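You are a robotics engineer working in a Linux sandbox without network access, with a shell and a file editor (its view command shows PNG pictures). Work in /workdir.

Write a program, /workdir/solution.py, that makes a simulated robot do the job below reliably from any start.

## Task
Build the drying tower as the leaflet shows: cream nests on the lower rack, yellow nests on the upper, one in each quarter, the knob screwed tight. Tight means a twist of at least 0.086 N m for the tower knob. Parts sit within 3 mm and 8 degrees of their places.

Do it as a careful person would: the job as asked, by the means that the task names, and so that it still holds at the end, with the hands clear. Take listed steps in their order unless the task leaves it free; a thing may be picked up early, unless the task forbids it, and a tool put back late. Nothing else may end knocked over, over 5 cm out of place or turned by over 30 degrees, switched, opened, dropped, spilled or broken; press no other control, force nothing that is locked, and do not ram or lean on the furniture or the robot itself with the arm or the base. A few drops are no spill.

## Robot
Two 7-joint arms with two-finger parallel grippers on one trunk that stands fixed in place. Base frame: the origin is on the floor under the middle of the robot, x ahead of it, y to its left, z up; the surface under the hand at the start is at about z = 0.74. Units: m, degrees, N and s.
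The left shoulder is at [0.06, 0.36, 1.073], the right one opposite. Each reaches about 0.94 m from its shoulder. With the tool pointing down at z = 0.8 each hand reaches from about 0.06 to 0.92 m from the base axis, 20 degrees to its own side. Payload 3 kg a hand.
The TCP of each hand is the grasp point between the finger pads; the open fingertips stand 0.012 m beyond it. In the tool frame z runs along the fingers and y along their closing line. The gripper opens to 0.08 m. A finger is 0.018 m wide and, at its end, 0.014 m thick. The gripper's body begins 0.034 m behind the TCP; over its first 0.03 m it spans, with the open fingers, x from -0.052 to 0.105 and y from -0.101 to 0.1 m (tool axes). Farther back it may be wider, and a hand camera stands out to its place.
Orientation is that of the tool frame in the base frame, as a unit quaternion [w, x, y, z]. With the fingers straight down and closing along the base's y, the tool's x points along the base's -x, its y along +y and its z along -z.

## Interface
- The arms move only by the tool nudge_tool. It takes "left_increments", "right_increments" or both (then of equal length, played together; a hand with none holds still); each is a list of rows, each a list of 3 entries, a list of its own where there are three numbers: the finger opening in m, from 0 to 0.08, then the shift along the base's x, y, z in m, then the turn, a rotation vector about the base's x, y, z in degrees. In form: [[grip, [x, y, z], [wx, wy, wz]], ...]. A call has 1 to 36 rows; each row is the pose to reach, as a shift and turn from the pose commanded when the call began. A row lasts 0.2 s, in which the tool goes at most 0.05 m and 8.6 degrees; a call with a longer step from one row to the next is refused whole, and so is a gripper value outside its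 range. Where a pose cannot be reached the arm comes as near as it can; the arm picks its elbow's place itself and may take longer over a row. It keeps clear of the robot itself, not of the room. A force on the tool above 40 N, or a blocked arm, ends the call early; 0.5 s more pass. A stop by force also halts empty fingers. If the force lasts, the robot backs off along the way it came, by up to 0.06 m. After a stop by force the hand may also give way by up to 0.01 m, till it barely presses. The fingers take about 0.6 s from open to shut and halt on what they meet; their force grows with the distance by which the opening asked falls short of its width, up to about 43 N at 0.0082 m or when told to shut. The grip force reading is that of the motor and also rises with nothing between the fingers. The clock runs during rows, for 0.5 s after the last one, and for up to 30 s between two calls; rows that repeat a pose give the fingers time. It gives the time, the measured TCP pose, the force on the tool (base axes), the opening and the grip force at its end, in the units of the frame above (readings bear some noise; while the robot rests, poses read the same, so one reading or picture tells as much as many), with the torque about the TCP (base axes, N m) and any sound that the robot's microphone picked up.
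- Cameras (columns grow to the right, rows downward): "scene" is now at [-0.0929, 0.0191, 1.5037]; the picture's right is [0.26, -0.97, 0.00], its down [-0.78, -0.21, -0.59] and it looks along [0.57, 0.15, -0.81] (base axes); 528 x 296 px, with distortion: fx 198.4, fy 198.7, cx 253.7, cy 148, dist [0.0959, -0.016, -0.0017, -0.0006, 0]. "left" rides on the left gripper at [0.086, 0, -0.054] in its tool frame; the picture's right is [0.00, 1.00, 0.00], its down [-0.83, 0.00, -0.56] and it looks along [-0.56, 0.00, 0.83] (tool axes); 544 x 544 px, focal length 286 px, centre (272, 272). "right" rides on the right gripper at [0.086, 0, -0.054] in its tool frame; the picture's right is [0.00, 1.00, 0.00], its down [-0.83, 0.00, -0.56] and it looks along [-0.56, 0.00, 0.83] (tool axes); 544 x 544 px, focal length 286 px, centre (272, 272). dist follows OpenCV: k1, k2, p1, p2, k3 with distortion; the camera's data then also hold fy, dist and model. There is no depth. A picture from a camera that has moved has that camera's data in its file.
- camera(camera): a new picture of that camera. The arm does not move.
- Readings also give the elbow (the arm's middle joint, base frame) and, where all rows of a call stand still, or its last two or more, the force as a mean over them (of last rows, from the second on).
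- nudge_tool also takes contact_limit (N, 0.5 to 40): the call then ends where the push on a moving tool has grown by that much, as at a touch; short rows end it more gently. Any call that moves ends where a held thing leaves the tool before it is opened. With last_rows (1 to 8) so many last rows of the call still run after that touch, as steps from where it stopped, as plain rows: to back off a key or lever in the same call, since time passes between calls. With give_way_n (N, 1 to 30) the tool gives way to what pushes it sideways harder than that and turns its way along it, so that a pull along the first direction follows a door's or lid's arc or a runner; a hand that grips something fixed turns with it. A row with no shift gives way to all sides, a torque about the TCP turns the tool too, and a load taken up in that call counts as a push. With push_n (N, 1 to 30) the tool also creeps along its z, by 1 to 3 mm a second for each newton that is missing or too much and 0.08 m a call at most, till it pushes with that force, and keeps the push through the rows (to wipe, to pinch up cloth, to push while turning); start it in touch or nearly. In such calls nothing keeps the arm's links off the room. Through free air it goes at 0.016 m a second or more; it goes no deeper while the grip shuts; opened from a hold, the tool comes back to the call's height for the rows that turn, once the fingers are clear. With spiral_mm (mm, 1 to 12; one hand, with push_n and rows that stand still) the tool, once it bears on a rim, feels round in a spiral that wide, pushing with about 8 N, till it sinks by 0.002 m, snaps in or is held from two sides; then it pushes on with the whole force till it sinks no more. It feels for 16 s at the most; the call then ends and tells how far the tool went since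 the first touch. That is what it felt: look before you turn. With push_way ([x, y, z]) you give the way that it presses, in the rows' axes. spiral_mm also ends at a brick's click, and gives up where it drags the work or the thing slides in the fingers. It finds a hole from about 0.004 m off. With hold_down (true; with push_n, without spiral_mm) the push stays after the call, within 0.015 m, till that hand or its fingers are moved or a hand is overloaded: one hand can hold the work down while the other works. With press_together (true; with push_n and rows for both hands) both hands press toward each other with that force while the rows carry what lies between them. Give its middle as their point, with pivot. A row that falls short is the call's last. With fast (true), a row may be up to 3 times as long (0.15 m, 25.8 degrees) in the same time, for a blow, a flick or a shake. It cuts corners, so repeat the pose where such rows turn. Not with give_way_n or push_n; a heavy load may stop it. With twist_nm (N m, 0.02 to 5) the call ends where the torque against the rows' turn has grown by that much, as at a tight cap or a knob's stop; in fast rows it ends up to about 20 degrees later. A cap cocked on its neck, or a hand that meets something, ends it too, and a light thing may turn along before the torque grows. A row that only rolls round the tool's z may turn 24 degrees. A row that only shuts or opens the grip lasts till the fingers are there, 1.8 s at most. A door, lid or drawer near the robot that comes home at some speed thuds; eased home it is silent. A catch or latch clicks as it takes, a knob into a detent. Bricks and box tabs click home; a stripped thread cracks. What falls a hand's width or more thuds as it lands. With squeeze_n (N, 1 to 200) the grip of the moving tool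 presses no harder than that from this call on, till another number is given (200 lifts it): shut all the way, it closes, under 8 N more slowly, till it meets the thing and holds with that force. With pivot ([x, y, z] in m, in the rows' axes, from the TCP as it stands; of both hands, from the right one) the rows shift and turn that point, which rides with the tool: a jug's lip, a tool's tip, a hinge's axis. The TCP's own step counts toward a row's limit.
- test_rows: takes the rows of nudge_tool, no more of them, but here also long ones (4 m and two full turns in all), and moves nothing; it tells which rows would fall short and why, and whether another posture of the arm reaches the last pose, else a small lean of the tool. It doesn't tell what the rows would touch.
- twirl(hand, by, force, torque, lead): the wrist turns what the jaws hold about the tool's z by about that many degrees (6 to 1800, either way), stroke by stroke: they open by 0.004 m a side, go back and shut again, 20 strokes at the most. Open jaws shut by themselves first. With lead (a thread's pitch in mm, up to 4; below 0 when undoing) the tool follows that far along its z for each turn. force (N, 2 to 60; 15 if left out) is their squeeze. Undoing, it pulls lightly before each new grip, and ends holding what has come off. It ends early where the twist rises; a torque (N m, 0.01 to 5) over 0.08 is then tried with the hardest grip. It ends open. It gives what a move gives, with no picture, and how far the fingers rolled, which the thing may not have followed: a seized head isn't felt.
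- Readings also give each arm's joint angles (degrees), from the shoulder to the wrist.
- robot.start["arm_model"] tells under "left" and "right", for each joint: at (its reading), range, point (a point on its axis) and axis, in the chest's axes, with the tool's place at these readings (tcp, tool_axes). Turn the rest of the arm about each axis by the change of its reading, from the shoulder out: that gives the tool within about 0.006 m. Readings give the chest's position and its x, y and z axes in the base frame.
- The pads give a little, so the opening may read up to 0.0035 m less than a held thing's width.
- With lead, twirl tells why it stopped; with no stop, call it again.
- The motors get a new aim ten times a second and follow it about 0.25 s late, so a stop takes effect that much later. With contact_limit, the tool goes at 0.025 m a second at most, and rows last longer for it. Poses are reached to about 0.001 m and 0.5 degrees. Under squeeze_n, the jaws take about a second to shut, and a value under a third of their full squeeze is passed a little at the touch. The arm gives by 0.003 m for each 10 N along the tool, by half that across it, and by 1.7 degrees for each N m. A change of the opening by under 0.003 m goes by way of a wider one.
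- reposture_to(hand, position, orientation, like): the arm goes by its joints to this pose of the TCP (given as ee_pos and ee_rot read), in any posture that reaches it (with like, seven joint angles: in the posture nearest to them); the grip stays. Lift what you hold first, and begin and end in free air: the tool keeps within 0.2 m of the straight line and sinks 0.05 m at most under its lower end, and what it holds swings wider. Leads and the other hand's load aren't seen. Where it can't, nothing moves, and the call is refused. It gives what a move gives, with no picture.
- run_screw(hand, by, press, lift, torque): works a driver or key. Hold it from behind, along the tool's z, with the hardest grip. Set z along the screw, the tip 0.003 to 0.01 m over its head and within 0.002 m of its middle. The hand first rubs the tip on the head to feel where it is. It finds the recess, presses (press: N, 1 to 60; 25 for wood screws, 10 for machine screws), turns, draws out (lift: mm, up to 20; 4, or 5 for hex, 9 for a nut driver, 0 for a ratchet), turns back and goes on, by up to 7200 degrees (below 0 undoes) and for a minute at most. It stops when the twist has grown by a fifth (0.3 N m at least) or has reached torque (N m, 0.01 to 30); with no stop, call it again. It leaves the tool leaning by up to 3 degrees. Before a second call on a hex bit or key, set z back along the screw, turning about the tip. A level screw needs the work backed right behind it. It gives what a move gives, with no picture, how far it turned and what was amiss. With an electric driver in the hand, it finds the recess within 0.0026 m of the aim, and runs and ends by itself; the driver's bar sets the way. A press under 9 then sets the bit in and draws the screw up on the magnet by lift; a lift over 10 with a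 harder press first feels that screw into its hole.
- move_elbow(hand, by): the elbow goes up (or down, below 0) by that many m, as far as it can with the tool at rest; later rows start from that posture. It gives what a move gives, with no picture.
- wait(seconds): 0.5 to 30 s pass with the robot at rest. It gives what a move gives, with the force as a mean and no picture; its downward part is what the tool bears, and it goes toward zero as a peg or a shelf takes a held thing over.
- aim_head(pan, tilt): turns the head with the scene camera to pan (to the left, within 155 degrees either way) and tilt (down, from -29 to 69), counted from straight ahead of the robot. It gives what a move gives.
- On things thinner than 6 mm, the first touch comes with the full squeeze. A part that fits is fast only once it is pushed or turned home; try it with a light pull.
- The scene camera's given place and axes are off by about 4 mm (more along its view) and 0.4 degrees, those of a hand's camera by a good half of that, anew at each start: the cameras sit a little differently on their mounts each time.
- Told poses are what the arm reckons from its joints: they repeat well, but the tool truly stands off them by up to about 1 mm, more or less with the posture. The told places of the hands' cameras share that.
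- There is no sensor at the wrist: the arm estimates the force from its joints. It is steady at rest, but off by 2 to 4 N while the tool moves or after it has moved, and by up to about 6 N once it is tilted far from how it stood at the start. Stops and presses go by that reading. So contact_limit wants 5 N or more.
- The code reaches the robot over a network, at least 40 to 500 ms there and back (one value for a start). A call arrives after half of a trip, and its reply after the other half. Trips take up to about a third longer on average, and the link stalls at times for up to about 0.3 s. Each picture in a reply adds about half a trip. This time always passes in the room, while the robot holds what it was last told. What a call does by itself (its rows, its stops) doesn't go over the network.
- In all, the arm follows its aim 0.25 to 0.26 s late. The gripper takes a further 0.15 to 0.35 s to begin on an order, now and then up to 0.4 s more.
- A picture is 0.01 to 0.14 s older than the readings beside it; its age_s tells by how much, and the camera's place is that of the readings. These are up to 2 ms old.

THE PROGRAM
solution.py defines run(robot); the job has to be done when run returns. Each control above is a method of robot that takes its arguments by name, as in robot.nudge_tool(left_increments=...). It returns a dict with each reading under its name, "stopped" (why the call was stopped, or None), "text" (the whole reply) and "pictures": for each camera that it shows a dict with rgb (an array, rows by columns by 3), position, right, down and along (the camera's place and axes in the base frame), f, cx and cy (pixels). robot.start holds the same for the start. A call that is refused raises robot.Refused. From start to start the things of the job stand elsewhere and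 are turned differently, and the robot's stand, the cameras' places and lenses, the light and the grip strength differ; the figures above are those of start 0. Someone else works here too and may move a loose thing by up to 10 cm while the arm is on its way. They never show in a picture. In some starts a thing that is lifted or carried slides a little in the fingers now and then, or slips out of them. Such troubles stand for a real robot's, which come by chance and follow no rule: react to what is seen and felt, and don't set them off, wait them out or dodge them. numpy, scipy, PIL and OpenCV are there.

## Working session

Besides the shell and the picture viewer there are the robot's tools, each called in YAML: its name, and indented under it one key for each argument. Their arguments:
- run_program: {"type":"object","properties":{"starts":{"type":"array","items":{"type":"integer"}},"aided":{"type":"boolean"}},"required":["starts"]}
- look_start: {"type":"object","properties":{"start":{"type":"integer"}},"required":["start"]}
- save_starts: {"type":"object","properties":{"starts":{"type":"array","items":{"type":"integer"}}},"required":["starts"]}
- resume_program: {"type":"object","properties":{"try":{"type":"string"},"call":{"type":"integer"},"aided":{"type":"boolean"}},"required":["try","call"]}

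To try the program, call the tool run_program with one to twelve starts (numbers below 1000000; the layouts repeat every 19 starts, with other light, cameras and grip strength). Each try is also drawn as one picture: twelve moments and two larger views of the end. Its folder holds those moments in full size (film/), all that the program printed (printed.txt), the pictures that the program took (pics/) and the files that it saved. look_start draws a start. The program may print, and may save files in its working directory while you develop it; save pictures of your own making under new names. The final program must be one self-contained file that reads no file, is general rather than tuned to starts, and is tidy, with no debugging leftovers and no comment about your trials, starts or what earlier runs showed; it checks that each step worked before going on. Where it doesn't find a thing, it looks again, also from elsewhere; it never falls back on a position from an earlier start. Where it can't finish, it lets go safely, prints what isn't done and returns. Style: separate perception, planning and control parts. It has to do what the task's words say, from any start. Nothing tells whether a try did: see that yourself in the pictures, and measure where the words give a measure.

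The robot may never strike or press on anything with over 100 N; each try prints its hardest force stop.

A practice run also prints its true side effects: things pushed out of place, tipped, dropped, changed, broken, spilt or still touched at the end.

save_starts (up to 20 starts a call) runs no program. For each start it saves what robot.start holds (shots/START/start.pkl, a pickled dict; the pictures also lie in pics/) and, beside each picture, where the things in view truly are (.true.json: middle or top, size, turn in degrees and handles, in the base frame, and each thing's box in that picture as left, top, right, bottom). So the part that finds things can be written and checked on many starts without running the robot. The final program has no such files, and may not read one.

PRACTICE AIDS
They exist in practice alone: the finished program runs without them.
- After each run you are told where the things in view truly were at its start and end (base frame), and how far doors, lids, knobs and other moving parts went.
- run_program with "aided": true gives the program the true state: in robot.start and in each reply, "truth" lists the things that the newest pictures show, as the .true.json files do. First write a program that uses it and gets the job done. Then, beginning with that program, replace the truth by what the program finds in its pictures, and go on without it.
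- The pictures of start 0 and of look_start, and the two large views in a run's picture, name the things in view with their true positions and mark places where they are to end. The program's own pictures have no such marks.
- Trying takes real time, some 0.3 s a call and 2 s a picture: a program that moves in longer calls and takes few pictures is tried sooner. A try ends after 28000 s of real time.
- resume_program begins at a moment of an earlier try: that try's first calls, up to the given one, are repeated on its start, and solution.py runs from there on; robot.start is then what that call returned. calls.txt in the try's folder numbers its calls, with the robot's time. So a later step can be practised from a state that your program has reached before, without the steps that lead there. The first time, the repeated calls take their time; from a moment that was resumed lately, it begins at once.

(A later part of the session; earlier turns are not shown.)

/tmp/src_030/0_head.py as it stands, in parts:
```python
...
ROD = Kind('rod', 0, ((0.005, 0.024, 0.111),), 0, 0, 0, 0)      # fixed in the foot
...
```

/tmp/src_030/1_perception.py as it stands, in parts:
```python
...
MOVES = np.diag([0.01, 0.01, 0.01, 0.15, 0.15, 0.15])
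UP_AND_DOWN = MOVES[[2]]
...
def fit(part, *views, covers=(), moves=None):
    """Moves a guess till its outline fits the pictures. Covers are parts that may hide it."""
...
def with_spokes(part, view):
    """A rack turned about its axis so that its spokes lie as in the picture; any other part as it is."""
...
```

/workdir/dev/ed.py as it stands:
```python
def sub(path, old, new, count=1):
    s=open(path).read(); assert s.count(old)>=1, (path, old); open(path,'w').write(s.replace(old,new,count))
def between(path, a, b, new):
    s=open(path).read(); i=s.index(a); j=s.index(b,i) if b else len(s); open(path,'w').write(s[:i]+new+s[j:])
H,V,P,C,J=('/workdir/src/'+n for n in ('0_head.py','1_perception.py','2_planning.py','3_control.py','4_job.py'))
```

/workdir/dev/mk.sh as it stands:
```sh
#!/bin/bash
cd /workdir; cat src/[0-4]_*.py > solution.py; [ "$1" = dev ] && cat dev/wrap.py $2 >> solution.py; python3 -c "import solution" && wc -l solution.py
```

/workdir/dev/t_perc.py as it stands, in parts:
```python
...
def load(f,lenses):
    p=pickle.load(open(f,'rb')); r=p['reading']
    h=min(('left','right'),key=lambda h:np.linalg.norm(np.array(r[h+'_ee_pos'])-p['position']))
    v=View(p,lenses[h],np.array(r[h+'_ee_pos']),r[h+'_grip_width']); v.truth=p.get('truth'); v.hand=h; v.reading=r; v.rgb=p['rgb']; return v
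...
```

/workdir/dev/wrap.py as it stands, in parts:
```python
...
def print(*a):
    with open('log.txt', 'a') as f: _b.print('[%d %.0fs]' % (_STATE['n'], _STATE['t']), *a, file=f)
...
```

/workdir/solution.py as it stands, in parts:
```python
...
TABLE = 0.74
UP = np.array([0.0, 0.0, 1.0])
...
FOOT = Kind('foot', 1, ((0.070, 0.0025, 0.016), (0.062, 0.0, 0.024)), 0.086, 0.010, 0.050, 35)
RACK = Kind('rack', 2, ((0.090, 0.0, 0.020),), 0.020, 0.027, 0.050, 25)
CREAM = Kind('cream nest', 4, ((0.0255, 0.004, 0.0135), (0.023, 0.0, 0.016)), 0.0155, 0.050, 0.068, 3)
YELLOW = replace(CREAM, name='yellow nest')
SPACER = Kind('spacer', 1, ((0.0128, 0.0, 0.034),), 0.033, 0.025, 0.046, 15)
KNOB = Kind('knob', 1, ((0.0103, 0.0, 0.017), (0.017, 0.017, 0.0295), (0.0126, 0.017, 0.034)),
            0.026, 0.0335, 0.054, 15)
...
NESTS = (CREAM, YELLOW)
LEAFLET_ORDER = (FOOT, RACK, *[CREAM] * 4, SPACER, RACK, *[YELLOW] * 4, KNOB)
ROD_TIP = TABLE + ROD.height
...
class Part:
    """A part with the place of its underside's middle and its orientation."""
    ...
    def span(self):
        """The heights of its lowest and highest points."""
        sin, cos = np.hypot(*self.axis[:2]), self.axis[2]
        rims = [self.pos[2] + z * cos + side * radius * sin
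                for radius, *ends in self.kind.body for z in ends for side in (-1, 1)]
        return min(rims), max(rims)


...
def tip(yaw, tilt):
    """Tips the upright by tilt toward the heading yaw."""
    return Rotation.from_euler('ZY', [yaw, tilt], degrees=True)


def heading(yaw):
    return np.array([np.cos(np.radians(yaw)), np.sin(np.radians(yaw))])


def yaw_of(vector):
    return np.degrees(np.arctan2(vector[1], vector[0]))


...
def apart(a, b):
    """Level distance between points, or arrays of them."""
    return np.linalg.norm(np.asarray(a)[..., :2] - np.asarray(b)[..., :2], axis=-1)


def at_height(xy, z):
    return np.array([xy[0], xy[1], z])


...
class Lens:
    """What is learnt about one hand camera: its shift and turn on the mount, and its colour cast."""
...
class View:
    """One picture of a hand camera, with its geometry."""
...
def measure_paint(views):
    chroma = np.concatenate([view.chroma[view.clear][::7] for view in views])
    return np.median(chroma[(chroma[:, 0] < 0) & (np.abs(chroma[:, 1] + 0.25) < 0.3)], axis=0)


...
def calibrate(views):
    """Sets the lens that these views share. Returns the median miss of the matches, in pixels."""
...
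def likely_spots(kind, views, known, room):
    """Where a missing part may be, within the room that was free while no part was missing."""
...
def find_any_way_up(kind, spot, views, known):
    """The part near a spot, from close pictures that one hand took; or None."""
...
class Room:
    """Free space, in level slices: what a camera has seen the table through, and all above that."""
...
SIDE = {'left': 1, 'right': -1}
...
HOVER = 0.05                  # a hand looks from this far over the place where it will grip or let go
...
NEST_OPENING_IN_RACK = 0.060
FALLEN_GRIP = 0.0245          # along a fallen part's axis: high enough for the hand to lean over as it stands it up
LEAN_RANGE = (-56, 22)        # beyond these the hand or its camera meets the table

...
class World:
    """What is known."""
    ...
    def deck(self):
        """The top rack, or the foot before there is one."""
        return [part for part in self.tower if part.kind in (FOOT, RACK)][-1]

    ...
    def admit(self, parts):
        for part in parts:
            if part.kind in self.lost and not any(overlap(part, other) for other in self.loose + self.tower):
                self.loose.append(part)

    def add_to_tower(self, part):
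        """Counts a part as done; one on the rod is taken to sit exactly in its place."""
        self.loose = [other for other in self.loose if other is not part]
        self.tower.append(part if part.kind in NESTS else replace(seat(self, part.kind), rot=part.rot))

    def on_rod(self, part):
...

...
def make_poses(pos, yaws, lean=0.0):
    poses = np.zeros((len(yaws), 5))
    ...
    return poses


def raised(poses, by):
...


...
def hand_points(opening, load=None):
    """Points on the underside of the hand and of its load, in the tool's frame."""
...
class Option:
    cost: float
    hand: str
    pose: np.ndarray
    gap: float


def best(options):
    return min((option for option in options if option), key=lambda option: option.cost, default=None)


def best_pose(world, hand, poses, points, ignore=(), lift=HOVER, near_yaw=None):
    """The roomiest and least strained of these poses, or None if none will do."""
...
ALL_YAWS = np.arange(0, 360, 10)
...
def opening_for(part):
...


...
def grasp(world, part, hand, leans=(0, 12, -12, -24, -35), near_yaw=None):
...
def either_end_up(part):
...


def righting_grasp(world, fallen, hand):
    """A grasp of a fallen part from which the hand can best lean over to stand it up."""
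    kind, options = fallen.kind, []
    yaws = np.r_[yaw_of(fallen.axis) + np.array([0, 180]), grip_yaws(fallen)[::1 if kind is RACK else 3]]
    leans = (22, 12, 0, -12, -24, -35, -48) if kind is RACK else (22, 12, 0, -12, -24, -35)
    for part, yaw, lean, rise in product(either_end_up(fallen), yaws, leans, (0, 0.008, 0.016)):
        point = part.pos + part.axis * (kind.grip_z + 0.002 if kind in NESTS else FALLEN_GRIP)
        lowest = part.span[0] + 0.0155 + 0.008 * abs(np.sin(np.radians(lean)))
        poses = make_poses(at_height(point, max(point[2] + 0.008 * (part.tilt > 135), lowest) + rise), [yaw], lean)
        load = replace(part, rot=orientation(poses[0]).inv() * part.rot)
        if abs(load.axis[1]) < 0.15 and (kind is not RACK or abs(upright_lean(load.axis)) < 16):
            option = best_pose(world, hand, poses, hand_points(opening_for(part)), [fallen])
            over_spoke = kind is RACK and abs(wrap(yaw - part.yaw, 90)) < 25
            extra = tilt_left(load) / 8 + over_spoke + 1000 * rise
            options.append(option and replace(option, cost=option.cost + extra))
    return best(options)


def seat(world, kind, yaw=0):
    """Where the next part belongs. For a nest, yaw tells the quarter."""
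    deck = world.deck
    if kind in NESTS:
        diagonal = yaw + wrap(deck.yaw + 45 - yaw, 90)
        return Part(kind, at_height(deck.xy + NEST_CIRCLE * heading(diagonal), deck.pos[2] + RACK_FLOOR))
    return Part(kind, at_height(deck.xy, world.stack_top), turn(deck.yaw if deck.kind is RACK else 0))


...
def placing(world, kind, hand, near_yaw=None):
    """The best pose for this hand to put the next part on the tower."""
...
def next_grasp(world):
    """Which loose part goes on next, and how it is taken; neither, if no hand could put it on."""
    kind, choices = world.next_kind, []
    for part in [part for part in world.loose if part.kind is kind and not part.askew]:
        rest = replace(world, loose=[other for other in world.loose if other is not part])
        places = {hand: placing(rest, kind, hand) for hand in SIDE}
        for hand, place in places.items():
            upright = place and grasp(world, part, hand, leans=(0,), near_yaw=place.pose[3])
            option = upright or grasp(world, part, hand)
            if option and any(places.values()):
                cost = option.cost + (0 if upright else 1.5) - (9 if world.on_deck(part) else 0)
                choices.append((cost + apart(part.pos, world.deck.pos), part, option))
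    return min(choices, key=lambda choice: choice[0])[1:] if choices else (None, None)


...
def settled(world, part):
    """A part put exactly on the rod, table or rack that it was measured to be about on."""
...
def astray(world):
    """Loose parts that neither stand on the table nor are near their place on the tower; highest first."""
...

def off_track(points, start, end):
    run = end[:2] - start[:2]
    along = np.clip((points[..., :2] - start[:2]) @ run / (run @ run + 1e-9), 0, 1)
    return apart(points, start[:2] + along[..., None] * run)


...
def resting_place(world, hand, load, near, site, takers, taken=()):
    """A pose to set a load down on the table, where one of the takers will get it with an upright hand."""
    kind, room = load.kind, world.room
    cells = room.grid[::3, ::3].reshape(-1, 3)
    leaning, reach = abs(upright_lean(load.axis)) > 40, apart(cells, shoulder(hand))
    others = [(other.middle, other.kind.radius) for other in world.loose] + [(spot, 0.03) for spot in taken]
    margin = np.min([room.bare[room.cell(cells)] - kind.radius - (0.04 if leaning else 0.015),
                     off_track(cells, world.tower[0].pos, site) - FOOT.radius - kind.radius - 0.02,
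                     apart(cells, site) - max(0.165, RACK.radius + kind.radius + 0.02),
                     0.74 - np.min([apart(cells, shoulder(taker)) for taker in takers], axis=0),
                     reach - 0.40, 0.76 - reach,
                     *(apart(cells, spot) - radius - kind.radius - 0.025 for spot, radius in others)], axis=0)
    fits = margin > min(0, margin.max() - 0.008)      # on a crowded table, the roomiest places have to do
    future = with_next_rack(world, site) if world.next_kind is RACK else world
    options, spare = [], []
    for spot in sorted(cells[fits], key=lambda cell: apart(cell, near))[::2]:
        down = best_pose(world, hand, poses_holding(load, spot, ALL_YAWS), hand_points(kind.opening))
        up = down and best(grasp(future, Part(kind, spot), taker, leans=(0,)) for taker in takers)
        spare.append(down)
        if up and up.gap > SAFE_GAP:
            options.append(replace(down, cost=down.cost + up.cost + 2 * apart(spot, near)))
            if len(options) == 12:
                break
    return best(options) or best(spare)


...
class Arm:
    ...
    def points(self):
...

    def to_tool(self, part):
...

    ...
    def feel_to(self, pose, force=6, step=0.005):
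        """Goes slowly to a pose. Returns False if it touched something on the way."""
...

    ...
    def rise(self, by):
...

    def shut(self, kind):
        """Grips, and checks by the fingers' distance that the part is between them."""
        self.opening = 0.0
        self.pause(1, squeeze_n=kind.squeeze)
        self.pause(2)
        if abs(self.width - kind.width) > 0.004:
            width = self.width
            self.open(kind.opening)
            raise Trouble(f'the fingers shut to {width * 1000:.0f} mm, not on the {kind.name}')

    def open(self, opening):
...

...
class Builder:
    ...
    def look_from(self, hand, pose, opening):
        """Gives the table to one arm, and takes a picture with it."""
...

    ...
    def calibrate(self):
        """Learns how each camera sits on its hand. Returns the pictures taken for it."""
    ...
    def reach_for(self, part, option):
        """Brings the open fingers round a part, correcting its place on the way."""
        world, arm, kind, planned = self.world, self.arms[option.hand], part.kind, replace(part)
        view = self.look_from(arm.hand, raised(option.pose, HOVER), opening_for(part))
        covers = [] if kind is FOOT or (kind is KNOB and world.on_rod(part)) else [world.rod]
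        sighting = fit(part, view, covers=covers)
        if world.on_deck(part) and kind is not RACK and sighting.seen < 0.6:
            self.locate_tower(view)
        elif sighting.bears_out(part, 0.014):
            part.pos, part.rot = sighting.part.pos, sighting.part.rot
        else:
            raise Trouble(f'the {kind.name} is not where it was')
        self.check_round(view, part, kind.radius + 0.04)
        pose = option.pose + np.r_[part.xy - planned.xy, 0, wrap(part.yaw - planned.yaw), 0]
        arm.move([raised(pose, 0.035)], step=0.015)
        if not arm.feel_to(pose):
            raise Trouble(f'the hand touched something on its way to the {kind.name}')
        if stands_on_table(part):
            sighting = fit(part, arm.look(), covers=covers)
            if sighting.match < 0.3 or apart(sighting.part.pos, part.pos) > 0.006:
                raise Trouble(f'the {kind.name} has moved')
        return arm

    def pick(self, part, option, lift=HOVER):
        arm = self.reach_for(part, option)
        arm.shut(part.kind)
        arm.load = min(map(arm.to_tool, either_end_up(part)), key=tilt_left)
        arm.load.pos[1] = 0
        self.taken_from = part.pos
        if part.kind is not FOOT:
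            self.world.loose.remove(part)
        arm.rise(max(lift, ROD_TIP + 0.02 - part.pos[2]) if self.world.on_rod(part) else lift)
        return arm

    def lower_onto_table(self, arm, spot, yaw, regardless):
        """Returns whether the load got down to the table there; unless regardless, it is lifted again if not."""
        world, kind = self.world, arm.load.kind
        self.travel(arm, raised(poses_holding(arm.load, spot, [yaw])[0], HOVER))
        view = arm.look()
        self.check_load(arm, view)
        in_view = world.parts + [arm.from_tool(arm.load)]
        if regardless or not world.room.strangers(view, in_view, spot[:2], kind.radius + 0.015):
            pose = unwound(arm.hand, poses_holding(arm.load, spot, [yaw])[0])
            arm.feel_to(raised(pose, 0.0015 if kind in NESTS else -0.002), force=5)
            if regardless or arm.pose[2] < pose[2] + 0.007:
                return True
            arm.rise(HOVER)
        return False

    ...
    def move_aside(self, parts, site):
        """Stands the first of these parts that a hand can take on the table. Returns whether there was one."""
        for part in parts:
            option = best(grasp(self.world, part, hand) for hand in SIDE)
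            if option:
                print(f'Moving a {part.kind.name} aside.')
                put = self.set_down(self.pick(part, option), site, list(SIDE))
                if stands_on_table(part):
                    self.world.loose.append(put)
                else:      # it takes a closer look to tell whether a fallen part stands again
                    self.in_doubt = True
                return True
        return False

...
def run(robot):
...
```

```bash
cd /workdir && export OMP_NUM_THREADS=1 OPENBLAS_NUM_THREADS=1; cat > dev/offline.py <<'EOF'
"""Views from the pictures of a plain run."""
import json,sys,glob; sys.path.insert(0,'/workdir')
from solution import *
from PIL import Image
class Run:
    def __init__(s,run):
        s.run=run; s.lens={h:Lens() for h in SIDE}
        ids=sorted(int(f.split('/')[-1].split('_')[0]) for f in glob.glob(f'/workdir/runs/{run}/pics/*.json')); ids=[i for i in ids if i>0][:12]
        V=[s.view(i) for i in ids]
        for h in SIDE:
            s.lens[h].paint=measure_paint([v for v in V[:4] if v.lens is s.lens[h]])
            calibrate([v for v in V[4:]+V[:4] if v.lens is s.lens[h]])
        s.first=V
    def view(s,i,op=.08):
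        f=glob.glob(f'/workdir/runs/{s.run}/pics/{i:03d}_*.json')[0]; j=json.load(open(f)); j['rgb']=np.array(Image.open(f[:-4]+'png').convert('RGB'))
        d,a=np.array(j['down']),np.array(j['along']); z=-0.56*d+0.8285*a; x=-0.8285*d-0.56*a
        return View(j,s.lens['left' if 'left' in f else 'right'],np.array(j['position'])-.086*x+.054*z,op)
EOF
cat > /tmp/t119.py <<'EOF'
exec(open('/workdir/dev/offline.py').read())
R=Run('030_start119')
w=World(); w.tower=[Part(FOOT,np.array([.661,.041,TABLE]))]
for k in LEAFLET_ORDER[1:-1]:
    if k in NESTS: w.add_to_tower(seat(w,k,45+90*len(w.deck_nests)))
    else: w.add_to_tower(seat(w,k))
V=[R.view(i) for i in (559,562,567,569)]; close=[R.view(i) for i in (572,574)]
w.room=Room(V,w.parts+[Part(KNOB,np.array([.586,.162,TABLE]))])
sp=likely_spots(KNOB,V,w.parts,w.room); print(sp)
p=find_any_way_up(KNOB,sp[0],close,w.parts); print(p.middle,p.axis,p.tilt)
p=settled(w,p); w.admit([p]); w.room=Room(V+close,w.parts); print(w.loose, astray(w))
for h in SIDE: print(h,grasp(w,p,h), placing(w,KNOB,h))
import pickle; pickle.dump((w.room.__dict__,p.pos,p.rot.as_quat()),open('/tmp/w119.pkl','wb'))
W=Image.new('RGB',(544*3,544))
for k,i in enumerate((549,572,574)): W.paste(Image.open(glob.glob(f'/workdir/runs/030_start119/pics/{i:03d}_*.png')[0]),(544*k,0))
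W.save('/tmp/s119.png')
EOF
python3 /tmp/t119.py
```

```text
[array([0.58447368, 0.16460526, 0.75921053]), array([0.50055556, 0.20277778, 0.86555556]), array([0.52617647, 0.66838235, 0.77558824])]
[0.58369762 0.16277147 0.75534121] [0.57792258 0.8159732  0.01390067] 89.20352434298918
[Part(kind=Kind(name='knob', count=1, body=((0.0103, 0.0, 0.017), (0.017, 0.017, 0.0295), (0.0126, 0.017, 0.034)), grip_z=0.026, width=0.0335, opening=0.054, squeeze=15), pos=array([0.57387293, 0.14889992, 0.7551049 ]), rot=Rotation.from_matrix(array([[ 0.0128067 , -0.8159911 ,  0.57792258],
                            [ 0.00796327,  0.57803488,  0.8159732 ],
                            [-0.99988628, -0.00584777,  0.01390067]])))] [Part(kind=Kind(name='knob', count=1, body=((0.0103, 0.0, 0.017), (0.017, 0.017, 0.0295), (0.0126, 0.017, 0.034)), grip_z=0.026, width=0.0335, opening=0.054, squeeze=15), pos=array([0.57387293, 0.14889992, 0.7551049 ]), rot=Rotation.from_matrix(array([[ 0.0128067 , -0.8159911 ,  0.57792258],
                            [ 0.00796327,  0.57803488,  0.8159732 ],
                            [-0.99988628, -0.00584777,  0.01390067]])))]
left None Option(cost=np.float64(0.0032872880891982544), hand='left', pose=array([ 6.61e-01,  4.10e-02,  8.64e-01, -7.00e+01,  0.00e+00]), gap=np.float64(0.10788550875807484))
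right None Option(cost=np.float64(0.0014310421489119169), hand='right', pose=array([6.61e-01, 4.10e-02, 8.64e-01, 8.00e+01, 0.00e+00]), gap=np.float64(0.08803432528694928))
```

View /tmp/s119.png

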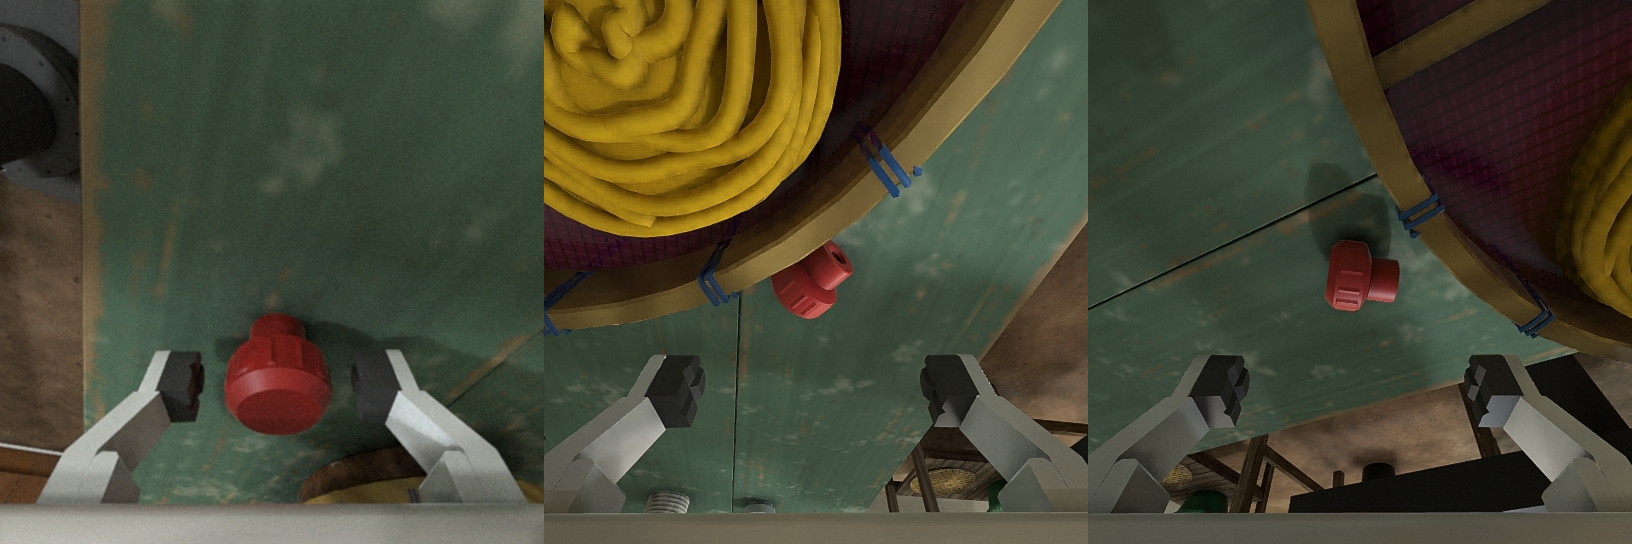

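```bash
cd /workdir && export OMP_NUM_THREADS=1 OPENBLAS_NUM_THREADS=1; cat > /tmp/e5.py <<'EOF'
exec(open('/workdir/dev/ed.py').read())
sub(P,'''FALLEN_GRIP = 0.0245 ''','''CROSSWISE_OPENING = 0.064     # takes in a fallen spacer or knob whichever way it points
FALLEN_GRIP = 0.0245 ''')
sub(P,'''def seat(world, kind, yaw=0):''','''def crosswise_grasp(world, fallen, hand):
    """A grasp round the middle of a fallen spacer or knob, however it points. It only serves to carry it."""
    options = []
    for lean in FALLEN_LEANS:
        poses = make_poses(at_height(fallen.middle, lowest_beside(fallen, lean)), ALL_YAWS, lean)
        options.append(best_pose(world, hand, poses, hand_points(CROSSWISE_OPENING), [fallen]))
    return best(options)


def seat(world, kind, yaw=0):''')
sub(P,'''def righting_grasp(world, fallen, hand):''','''def lowest_beside(fallen, lean):
    """The height of the TCP at which the fingertips stay just over what a part lies on."""
    return fallen.span[0] + 0.0155 + 0.008 * abs(np.sin(np.radians(lean)))


def righting_grasp(world, fallen, hand):''')
sub(P,'''    leans = (22, 12, 0, -12, -24, -35, -48) if kind is RACK else (22, 12, 0, -12, -24, -35)
''','''    leans = FALLEN_LEANS if kind is RACK else FALLEN_LEANS[:-1]
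''')
sub(P,'''        lowest = part.span[0] + 0.0155 + 0.008 * abs(np.sin(np.radians(lean)))
        poses = make_poses(at_height(point, max(point[2] + 0.008 * (part.tilt > 135), lowest) + rise), [yaw], lean)
''','''        height = max(point[2] + 0.008 * (part.tilt > 135), lowest_beside(part, lean)) + rise
        poses = make_poses(at_height(point, height), [yaw], lean)
''')
sub(P,'''LEAN_RANGE = (-56, 22) ''','''FALLEN_LEANS = (22, 12, 0, -12, -24, -35, -48)
LEAN_RANGE = (-56, 22) ''')
sub(P,"option = upright or grasp(world, part, hand)\n","option = upright or grasp(world, part, hand) or grasp(world, part, hand, leans=(22, -48))\n")
sub(P,'''                     apart(cells, site) - max(0.165, RACK.radius + kind.radius + 0.02),
''','''                     apart(cells, site) - (0.165 if kind in NESTS else 0.21),
''')
sub(P,'''def off_track(points, start, end):''','''def way_out(world, part):
    """How far a part on the table has to be drawn out from under the racks' rim before it can be lifted."""
    if world.deck.kind is not RACK or part.kind is RACK or part.span[0] > TABLE + 0.005:
        return np.zeros(2)
    short = RACK.radius + part.kind.radius + 0.01 - apart(part.middle, world.deck.pos)
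    return max(short, 0) * heading(yaw_of(part.middle - world.deck.pos))


def off_track(points, start, end):''')
sub(C,'''    def shut(self, kind):''','''    def shut(self, kind, widest=0.0):''')
sub(C,"        if abs(self.width - kind.width) > 0.004:\n","        if not kind.width - 0.004 < self.width < max(kind.width + 0.004, widest):\n")
sub(P,'''    gap: float

''','''    gap: float
    crosswise: bool = False       # a grasp that takes no heed of how the part points

''')
sub(P,'''        options.append(best_pose(world, hand, poses, hand_points(CROSSWISE_OPENING), [fallen]))
    return best(options)
''','''        options.append(best_pose(world, hand, poses, hand_points(CROSSWISE_OPENING), [fallen]))
    return best(replace(option, crosswise=True) for option in options if option)
''')
sub(J,'''        view = self.look_from(arm.hand, raised(option.pose, HOVER), opening_for(part))
''','''        opening = CROSSWISE_OPENING if option.crosswise else opening_for(part)
        view = self.look_from(arm.hand, raised(option.pose, HOVER), opening)
''')
between(J,"    def pick(self, part, option, lift=HOVER):","    def lower_onto_table(",'''    def pick(self, part, option, lift=HOVER):
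        world, arm = self.world, self.reach_for(part, option)
        if option.crosswise:      # it is carried and laid down as if it stood
            arm.shut(part.kind, widest=np.hypot(2 * part.kind.radius, part.kind.height))
            arm.load = arm.to_tool(Part(part.kind, at_height(part.middle, part.span[0])))
        else:
            arm.shut(part.kind)
            arm.load = min(map(arm.to_tool, either_end_up(part)), key=tilt_left)
        arm.load.pos[1] = 0
        self.taken_from = part.pos
        if part.kind is not FOOT:
            world.loose.remove(part)
        if way_out(world, part).any():
            arm.feel_to(arm.pose + np.r_[way_out(world, part), 0.002, 0, 0])
        arm.rise(max(lift, ROD_TIP + 0.02 - part.pos[2]) if world.on_rod(part) else lift)
        return arm

''')
sub(J,'''            option = best(grasp(self.world, part, hand) for hand in SIDE)
            if option:
''','''            option = best(grasp(self.world, part, hand) for hand in SIDE)
            if option is None and part.askew and part.kind in (SPACER, KNOB):
                option = best(crosswise_grasp(self.world, part, hand) for hand in SIDE)
            if option:
''')
EOF
python3 /tmp/e5.py; dev/mk.sh; cat > /tmp/t_near.py <<'EOF'
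import sys,pickle; sys.path.insert(0,'/workdir')
from solution import *
d,pos,q=pickle.load(open('/tmp/w119.pkl','rb')); room=Room.__new__(Room); room.__dict__.update(d)
def world(n):
    w=World(room=room); w.tower=[Part(FOOT,np.array([.661,.041,TABLE]))]
    for k in LEAFLET_ORDER[1:n]: w.add_to_tower(seat(w,k,45+90*len(w.deck_nests)) if k in NESTS else seat(w,k))
    return w
w=world(12); p=Part(KNOB,pos,Rotation.from_quat(q)); w.loose=[p]
print([crosswise_grasp(w,p,h) for h in SIDE])
for kind,n in ((KNOB,12),(SPACER,6),(YELLOW,10),(CREAM,4)):
    w=world(n)
    for name,f in (('default',lambda p,h:grasp(w,p,h)),('extra',lambda p,h:grasp(w,p,h) or grasp(w,p,h,leans=(22,-48))),('cross',lambda p,h:crosswise_grasp(w,p,h))):
        if name=='cross' and kind in NESTS: continue
        row=[]
        for a in range(0,360,45):
            for r in np.arange(.1,.2,.005):
                p=Part(kind,at_height(w.deck.xy+r*heading(a),TABLE))
                if name=='cross': p=Part(kind,p.pos+UP*kind.radius-tip(a+90,90).apply(UP)*.017,tip(a+90,90))
                w.loose=[p]
                if any(f(p,h) for h in SIDE): break
            row.append(round(float(r),3))
        print(kind.name,name,row)
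EOF
python3 /tmp/t_near.py; python3 - <<'EOF'
import json,glob,os
fs=sorted(glob.glob('/workdir/runs/030_start116/pics/*.json'),key=lambda f:int(os.path.basename(f).split('_')[0]))
out=[]
for f in fs:
    j=json.load(open(f)); p=j['position']; n=os.path.basename(f)[:-5]
    if 220<int(n.split('_')[0])<430: out.append(f"{n[:-3] if 'left' in n else n[:-4]}({p[0]:.2f},{p[1]:.2f},{p[2]:.3f})")
print(len(fs),' '.join(out))
EOF
```

```text
1907 solution.py
[Option(cost=np.float64(0.7511841960161522), hand='left', pose=array([  0.58369762,   0.16277147,   0.75683971, -60.        ,
        22.        ]), gap=np.float64(0.022005257903695702), crosswise=True), Option(cost=np.float64(0.9168790806562377), hand='right', pose=array([  0.58369762,   0.16277147,   0.75683971, -50.        ,
        22.        ]), gap=np.float64(0.020908008845057974), crosswise=True)]
knob default [0.155, 0.135, 0.13, 0.135, 0.105, 0.135, 0.135, 0.135]
knob extra [0.155, 0.13, 0.125, 0.11, 0.105, 0.11, 0.125, 0.13]
knob cross [0.155, 0.13, 0.125, 0.115, 0.11, 0.115, 0.125, 0.13]
spacer default [0.1, 0.1, 0.1, 0.1, 0.1, 0.1, 0.1, 0.1]
spacer extra [0.1, 0.1, 0.1, 0.1, 0.1, 0.1, 0.1, 0.1]
spacer cross [0.1, 0.1, 0.1, 0.1, 0.1, 0.1, 0.1, 0.1]
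yellow nest default [0.155, 0.14, 0.135, 0.14, 0.11, 0.105, 0.135, 0.105]
yellow nest extra [0.155, 0.13, 0.125, 0.115, 0.11, 0.105, 0.125, 0.105]
cream nest default [0.1, 0.1, 0.1, 0.1, 0.1, 0.1, 0.1, 0.1]
cream nest extra [0.1, 0.1, 0.1, 0.1, 0.1, 0.1, 0.1, 0.1]
146 225_r(0.48,-0.02,0.879) 231_r(0.48,-0.02,0.880) 236_l(0.47,0.14,0.860) 240_l(0.47,0.14,0.810) 245_l(0.68,-0.04,0.883) 253_l(0.63,-0.01,0.893) 256_l(0.70,-0.09,0.893) 258_l(0.62,0.22,0.878) 261_l(0.62,0.22,0.828) 266_l(0.67,0.02,0.959) 279_l(0.67,0.03,0.946) 284_l(0.29,0.30,1.135) 286_l(0.57,0.30,1.134) 290_r(0.29,-0.14,1.134) 292_r(0.57,-0.14,1.134) 296_r(0.63,-0.14,0.910) 298_r(0.57,-0.03,0.911) 301_r(0.63,-0.14,0.927) 312_l(0.29,0.30,1.134) 314_l(0.57,0.30,1.135) 318_r(0.30,-0.14,1.135) 320_r(0.58,-0.14,1.134) 324_l(0.60,0.01,0.907) 326_l(0.59,-0.11,0.908) 329_l(0.60,0.01,0.927) 336_l(0.54,0.18,0.883) 342_l(0.54,0.18,0.882) 345_l(0.29,0.30,1.135) 348_l(0.57,0.30,1.134) 351_r(0.30,-0.14,1.134) 353_r(0.58,-0.14,1.134) 356_r(0.57,0.01,0.874) 360_r(0.49,0.10,0.874) 363_r(0.61,-0.09,0.894) 365_r(0.61,-0.03,0.893) 367_r(0.68,-0.11,0.894) 369_r(0.63,-0.11,0.893) 371_r(0.71,-0.03,0.894) 377_l(0.62,-0.01,0.892) 382_l(0.71,-0.09,0.893) 384_l(0.68,-0.04,0.894) 391_l(0.68,-0.03,0.888) 400_l(0.63,-0.01,0.894) 402_l(0.70,-0.09,0.894) 406_l(0.53,0.17,0.877) 409_l(0.53,0.17,0.828) 414_l(0.60,0.01,0.958) 422_l(0.60,0.01,0.946) 424_l(0.60,0.00,0.936) 426_l(0.61,0.32,0.864) 429_l(0.61,0.32,0.814)
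```

```bash
cd /workdir && python3 - <<'EOF'
from PIL import Image, ImageDraw
import glob
ids=[261,266,279,296,301,324,329,356]
W=Image.new('RGB',(4*400,2*400))
for k,i in enumerate(ids):
    f=glob.glob(f'runs/030_start116/pics/{i:03d}_*.png')[0]; im=Image.open(f).convert('RGB').resize((400,400)); ImageDraw.Draw(im).text((5,5),f[-13:],fill=(255,255,0)); W.paste(im,(k%4*400,k//4*400))
W.save('/tmp/s116.png')
L=[l.split() for l in open('/workdir/runs/030_start116/calls.txt')]
print(' | '.join(f"{l[0]} {l[1]} {l[3][:3]}" for l in L[240:275]))
EOF
```

```text
241 529.9 nud | 242 532.5 nud | 243 532.7 cam | 244 536.2 nud | 245 536.5 cam | 246 539.9 nud | 247 544.0 nud | 248 544.3 cam | 249 547.8 nud | 250 548.0 cam | 251 557.2 nud | 252 559.5 rep | 253 563.3 nud | 254 563.6 cam | 255 567.9 nud | 256 568.1 cam | 257 575.6 nud | 258 575.8 cam | 259 577.7 nud | 260 579.8 nud | 261 582.0 nud | 262 583.1 nud | 263 585.4 nud | 264 586.8 nud | 265 588.1 nud | 266 589.0 nud | 267 593.8 nud | 268 596.3 nud | 269 596.6 cam | 270 600.1 nud | 271 600.4 cam | 272 603.8 nud | 273 607.2 nud | 274 607.4 cam | 275 610.9 nud
```

View /tmp/s116.png

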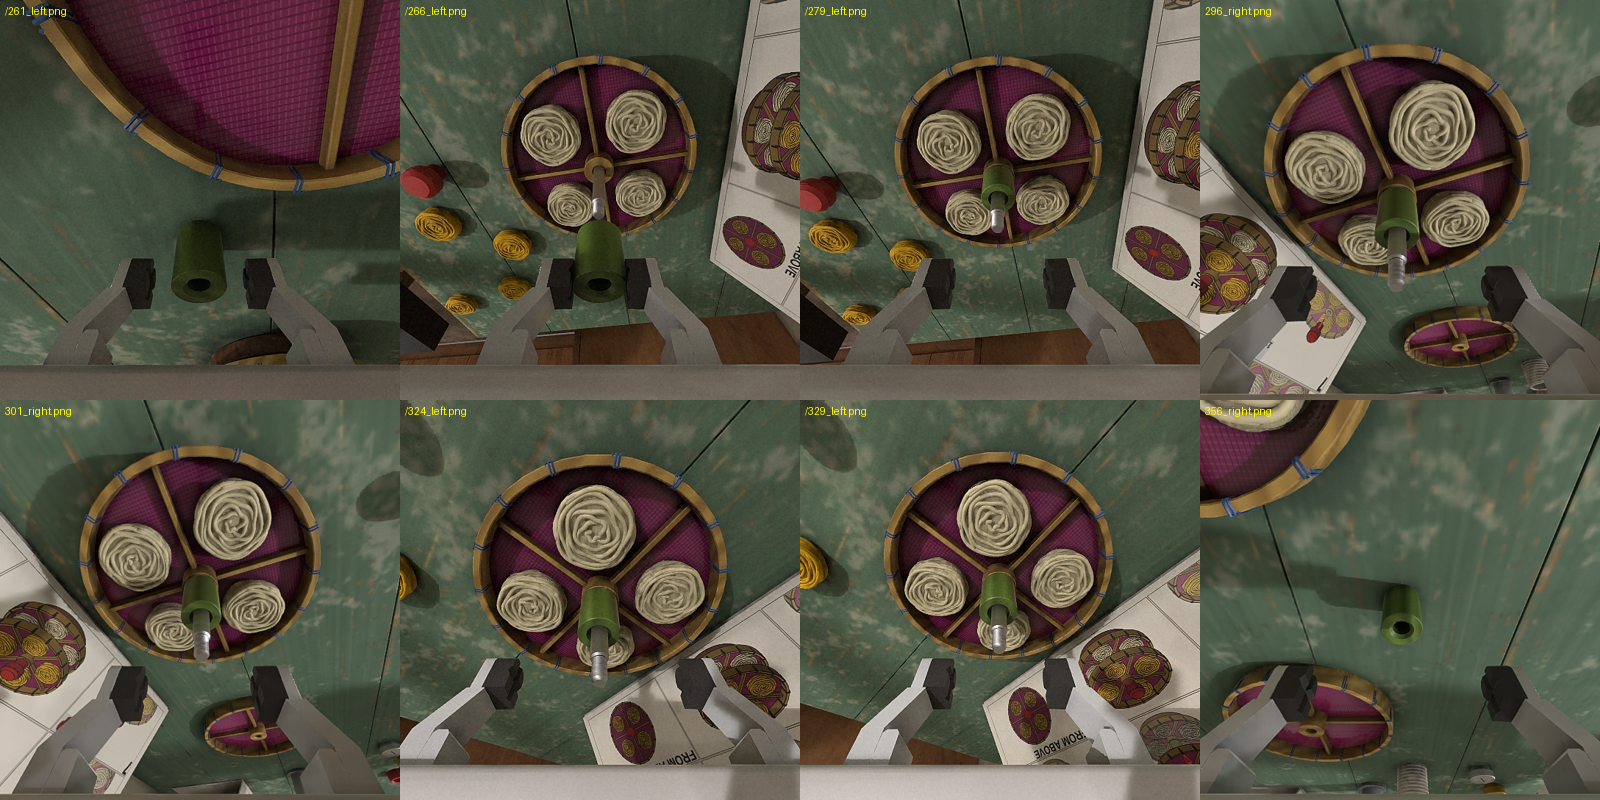

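```bash
cd /workdir && export OMP_NUM_THREADS=1 OPENBLAS_NUM_THREADS=1; cat > /tmp/t116.py <<'EOF'
exec(open('/workdir/dev/offline.py').read())
R=Run('030_start116'); print([R.lens[h].mount.round(4) for h in SIDE])
for i,op in ((253,.06),(256,.06),(266,.025),(279,.046),(296,.08),(324,.08),(414,.025),(422,.046)):
    v=R.view(i,op); g=with_spokes(Part(RACK,np.array([.653,-.058,.764])),v); s=fit(g,v,covers=[Part(ROD,at_height(g.pos,TABLE))])
    out=f'{i} tcp {v.tcp.round(4)} rack {s.part.pos.round(4)} yaw {s.part.yaw:.1f} m {s.match:.2f}'
    if i in (279,422):
        for xy in (s.part.xy,v.tcp[:2]):
            t=fit(Part(SPACER,at_height(xy,.784)),v,moves=UP_AND_DOWN); out+=f'\n    spacer {t.part.pos.round(4)} m {t.match:.2f} seen {t.seen:.2f}'
    if i in (266,414):
        t=fit(Part(SPACER,v.tcp-UP*.033),v,moves=MOVES); out+=f'\n    held {(t.part.pos-v.tcp).round(4)} tilt {t.part.tilt:.1f} m {t.match:.2f}'
    print(out)
EOF
python3 /tmp/t116.py
```

```text
[array([ 0.    , -0.0006, -0.0055, -0.0012,  0.0013,  0.0011]), array([ 0.0007, -0.0014,  0.003 ,  0.0012, -0.0023,  0.0005])]
253 tcp [ 0.6171 -0.0988  0.8396] rack [ 0.6537 -0.0616  0.764 ] yaw -0.1 m 0.96
256 tcp [ 0.6159 -0.0983  0.8394] rack [ 0.6538 -0.0617  0.764 ] yaw 89.9 m 0.92
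266 tcp [ 0.6537 -0.0618  0.9053] rack [ 0.6534 -0.0619  0.764 ] yaw 89.6 m 0.96
    held [-0.0003  0.001  -0.0346] tilt 6.1 m 0.96
279 tcp [ 0.6566 -0.0568  0.8923] rack [ 0.6563 -0.057   0.764 ] yaw 89.4 m 0.95
    spacer [ 0.6563 -0.057   0.7825] m 0.75 seen 1.00
    spacer [ 0.6566 -0.0568  0.7825] m 0.74 seen 1.00
296 tcp [ 0.6551 -0.0547  0.8565] rack [ 0.657  -0.0562  0.764 ] yaw -0.8 m 0.95
324 tcp [ 0.6564 -0.0567  0.8538] rack [ 0.6561 -0.0564  0.764 ] yaw 89.4 m 0.94
414 tcp [ 0.6559 -0.0569  0.904 ] rack [ 0.6561 -0.0579  0.764 ] yaw 89.3 m 0.96
    held [-0.0006 -0.0002 -0.0339] tilt 0.6 m 0.99
422 tcp [ 0.6564 -0.0581  0.8916] rack [ 0.6563 -0.0579  0.764 ] yaw 89.4 m 0.95
    spacer [ 0.6563 -0.0579  0.7834] m 0.81 seen 1.00
    spacer [ 0.6564 -0.0581  0.7831] m 0.81 seen 1.00
```

```bash
cd /workdir; ls; wc -l src/*.py solution.py; ls runs | tail -5; cat dev/mk.sh
```

```text
dev
pics
runs
shots
solution.py
src
start0
   136 src/0_head.py
   504 src/1_perception.py
   611 src/2_planning.py
   158 src/3_control.py
   498 src/4_job.py
  1907 solution.py
  3814 total
030_start119
030_start120
030_start122
030_start138
030_start157
#!/bin/bash
cd /workdir; cat src/[0-4]_*.py > solution.py; [ "$1" = dev ] && cat dev/wrap.py $2 >> solution.py; python3 -c "import solution" && wc -l solution.py
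```

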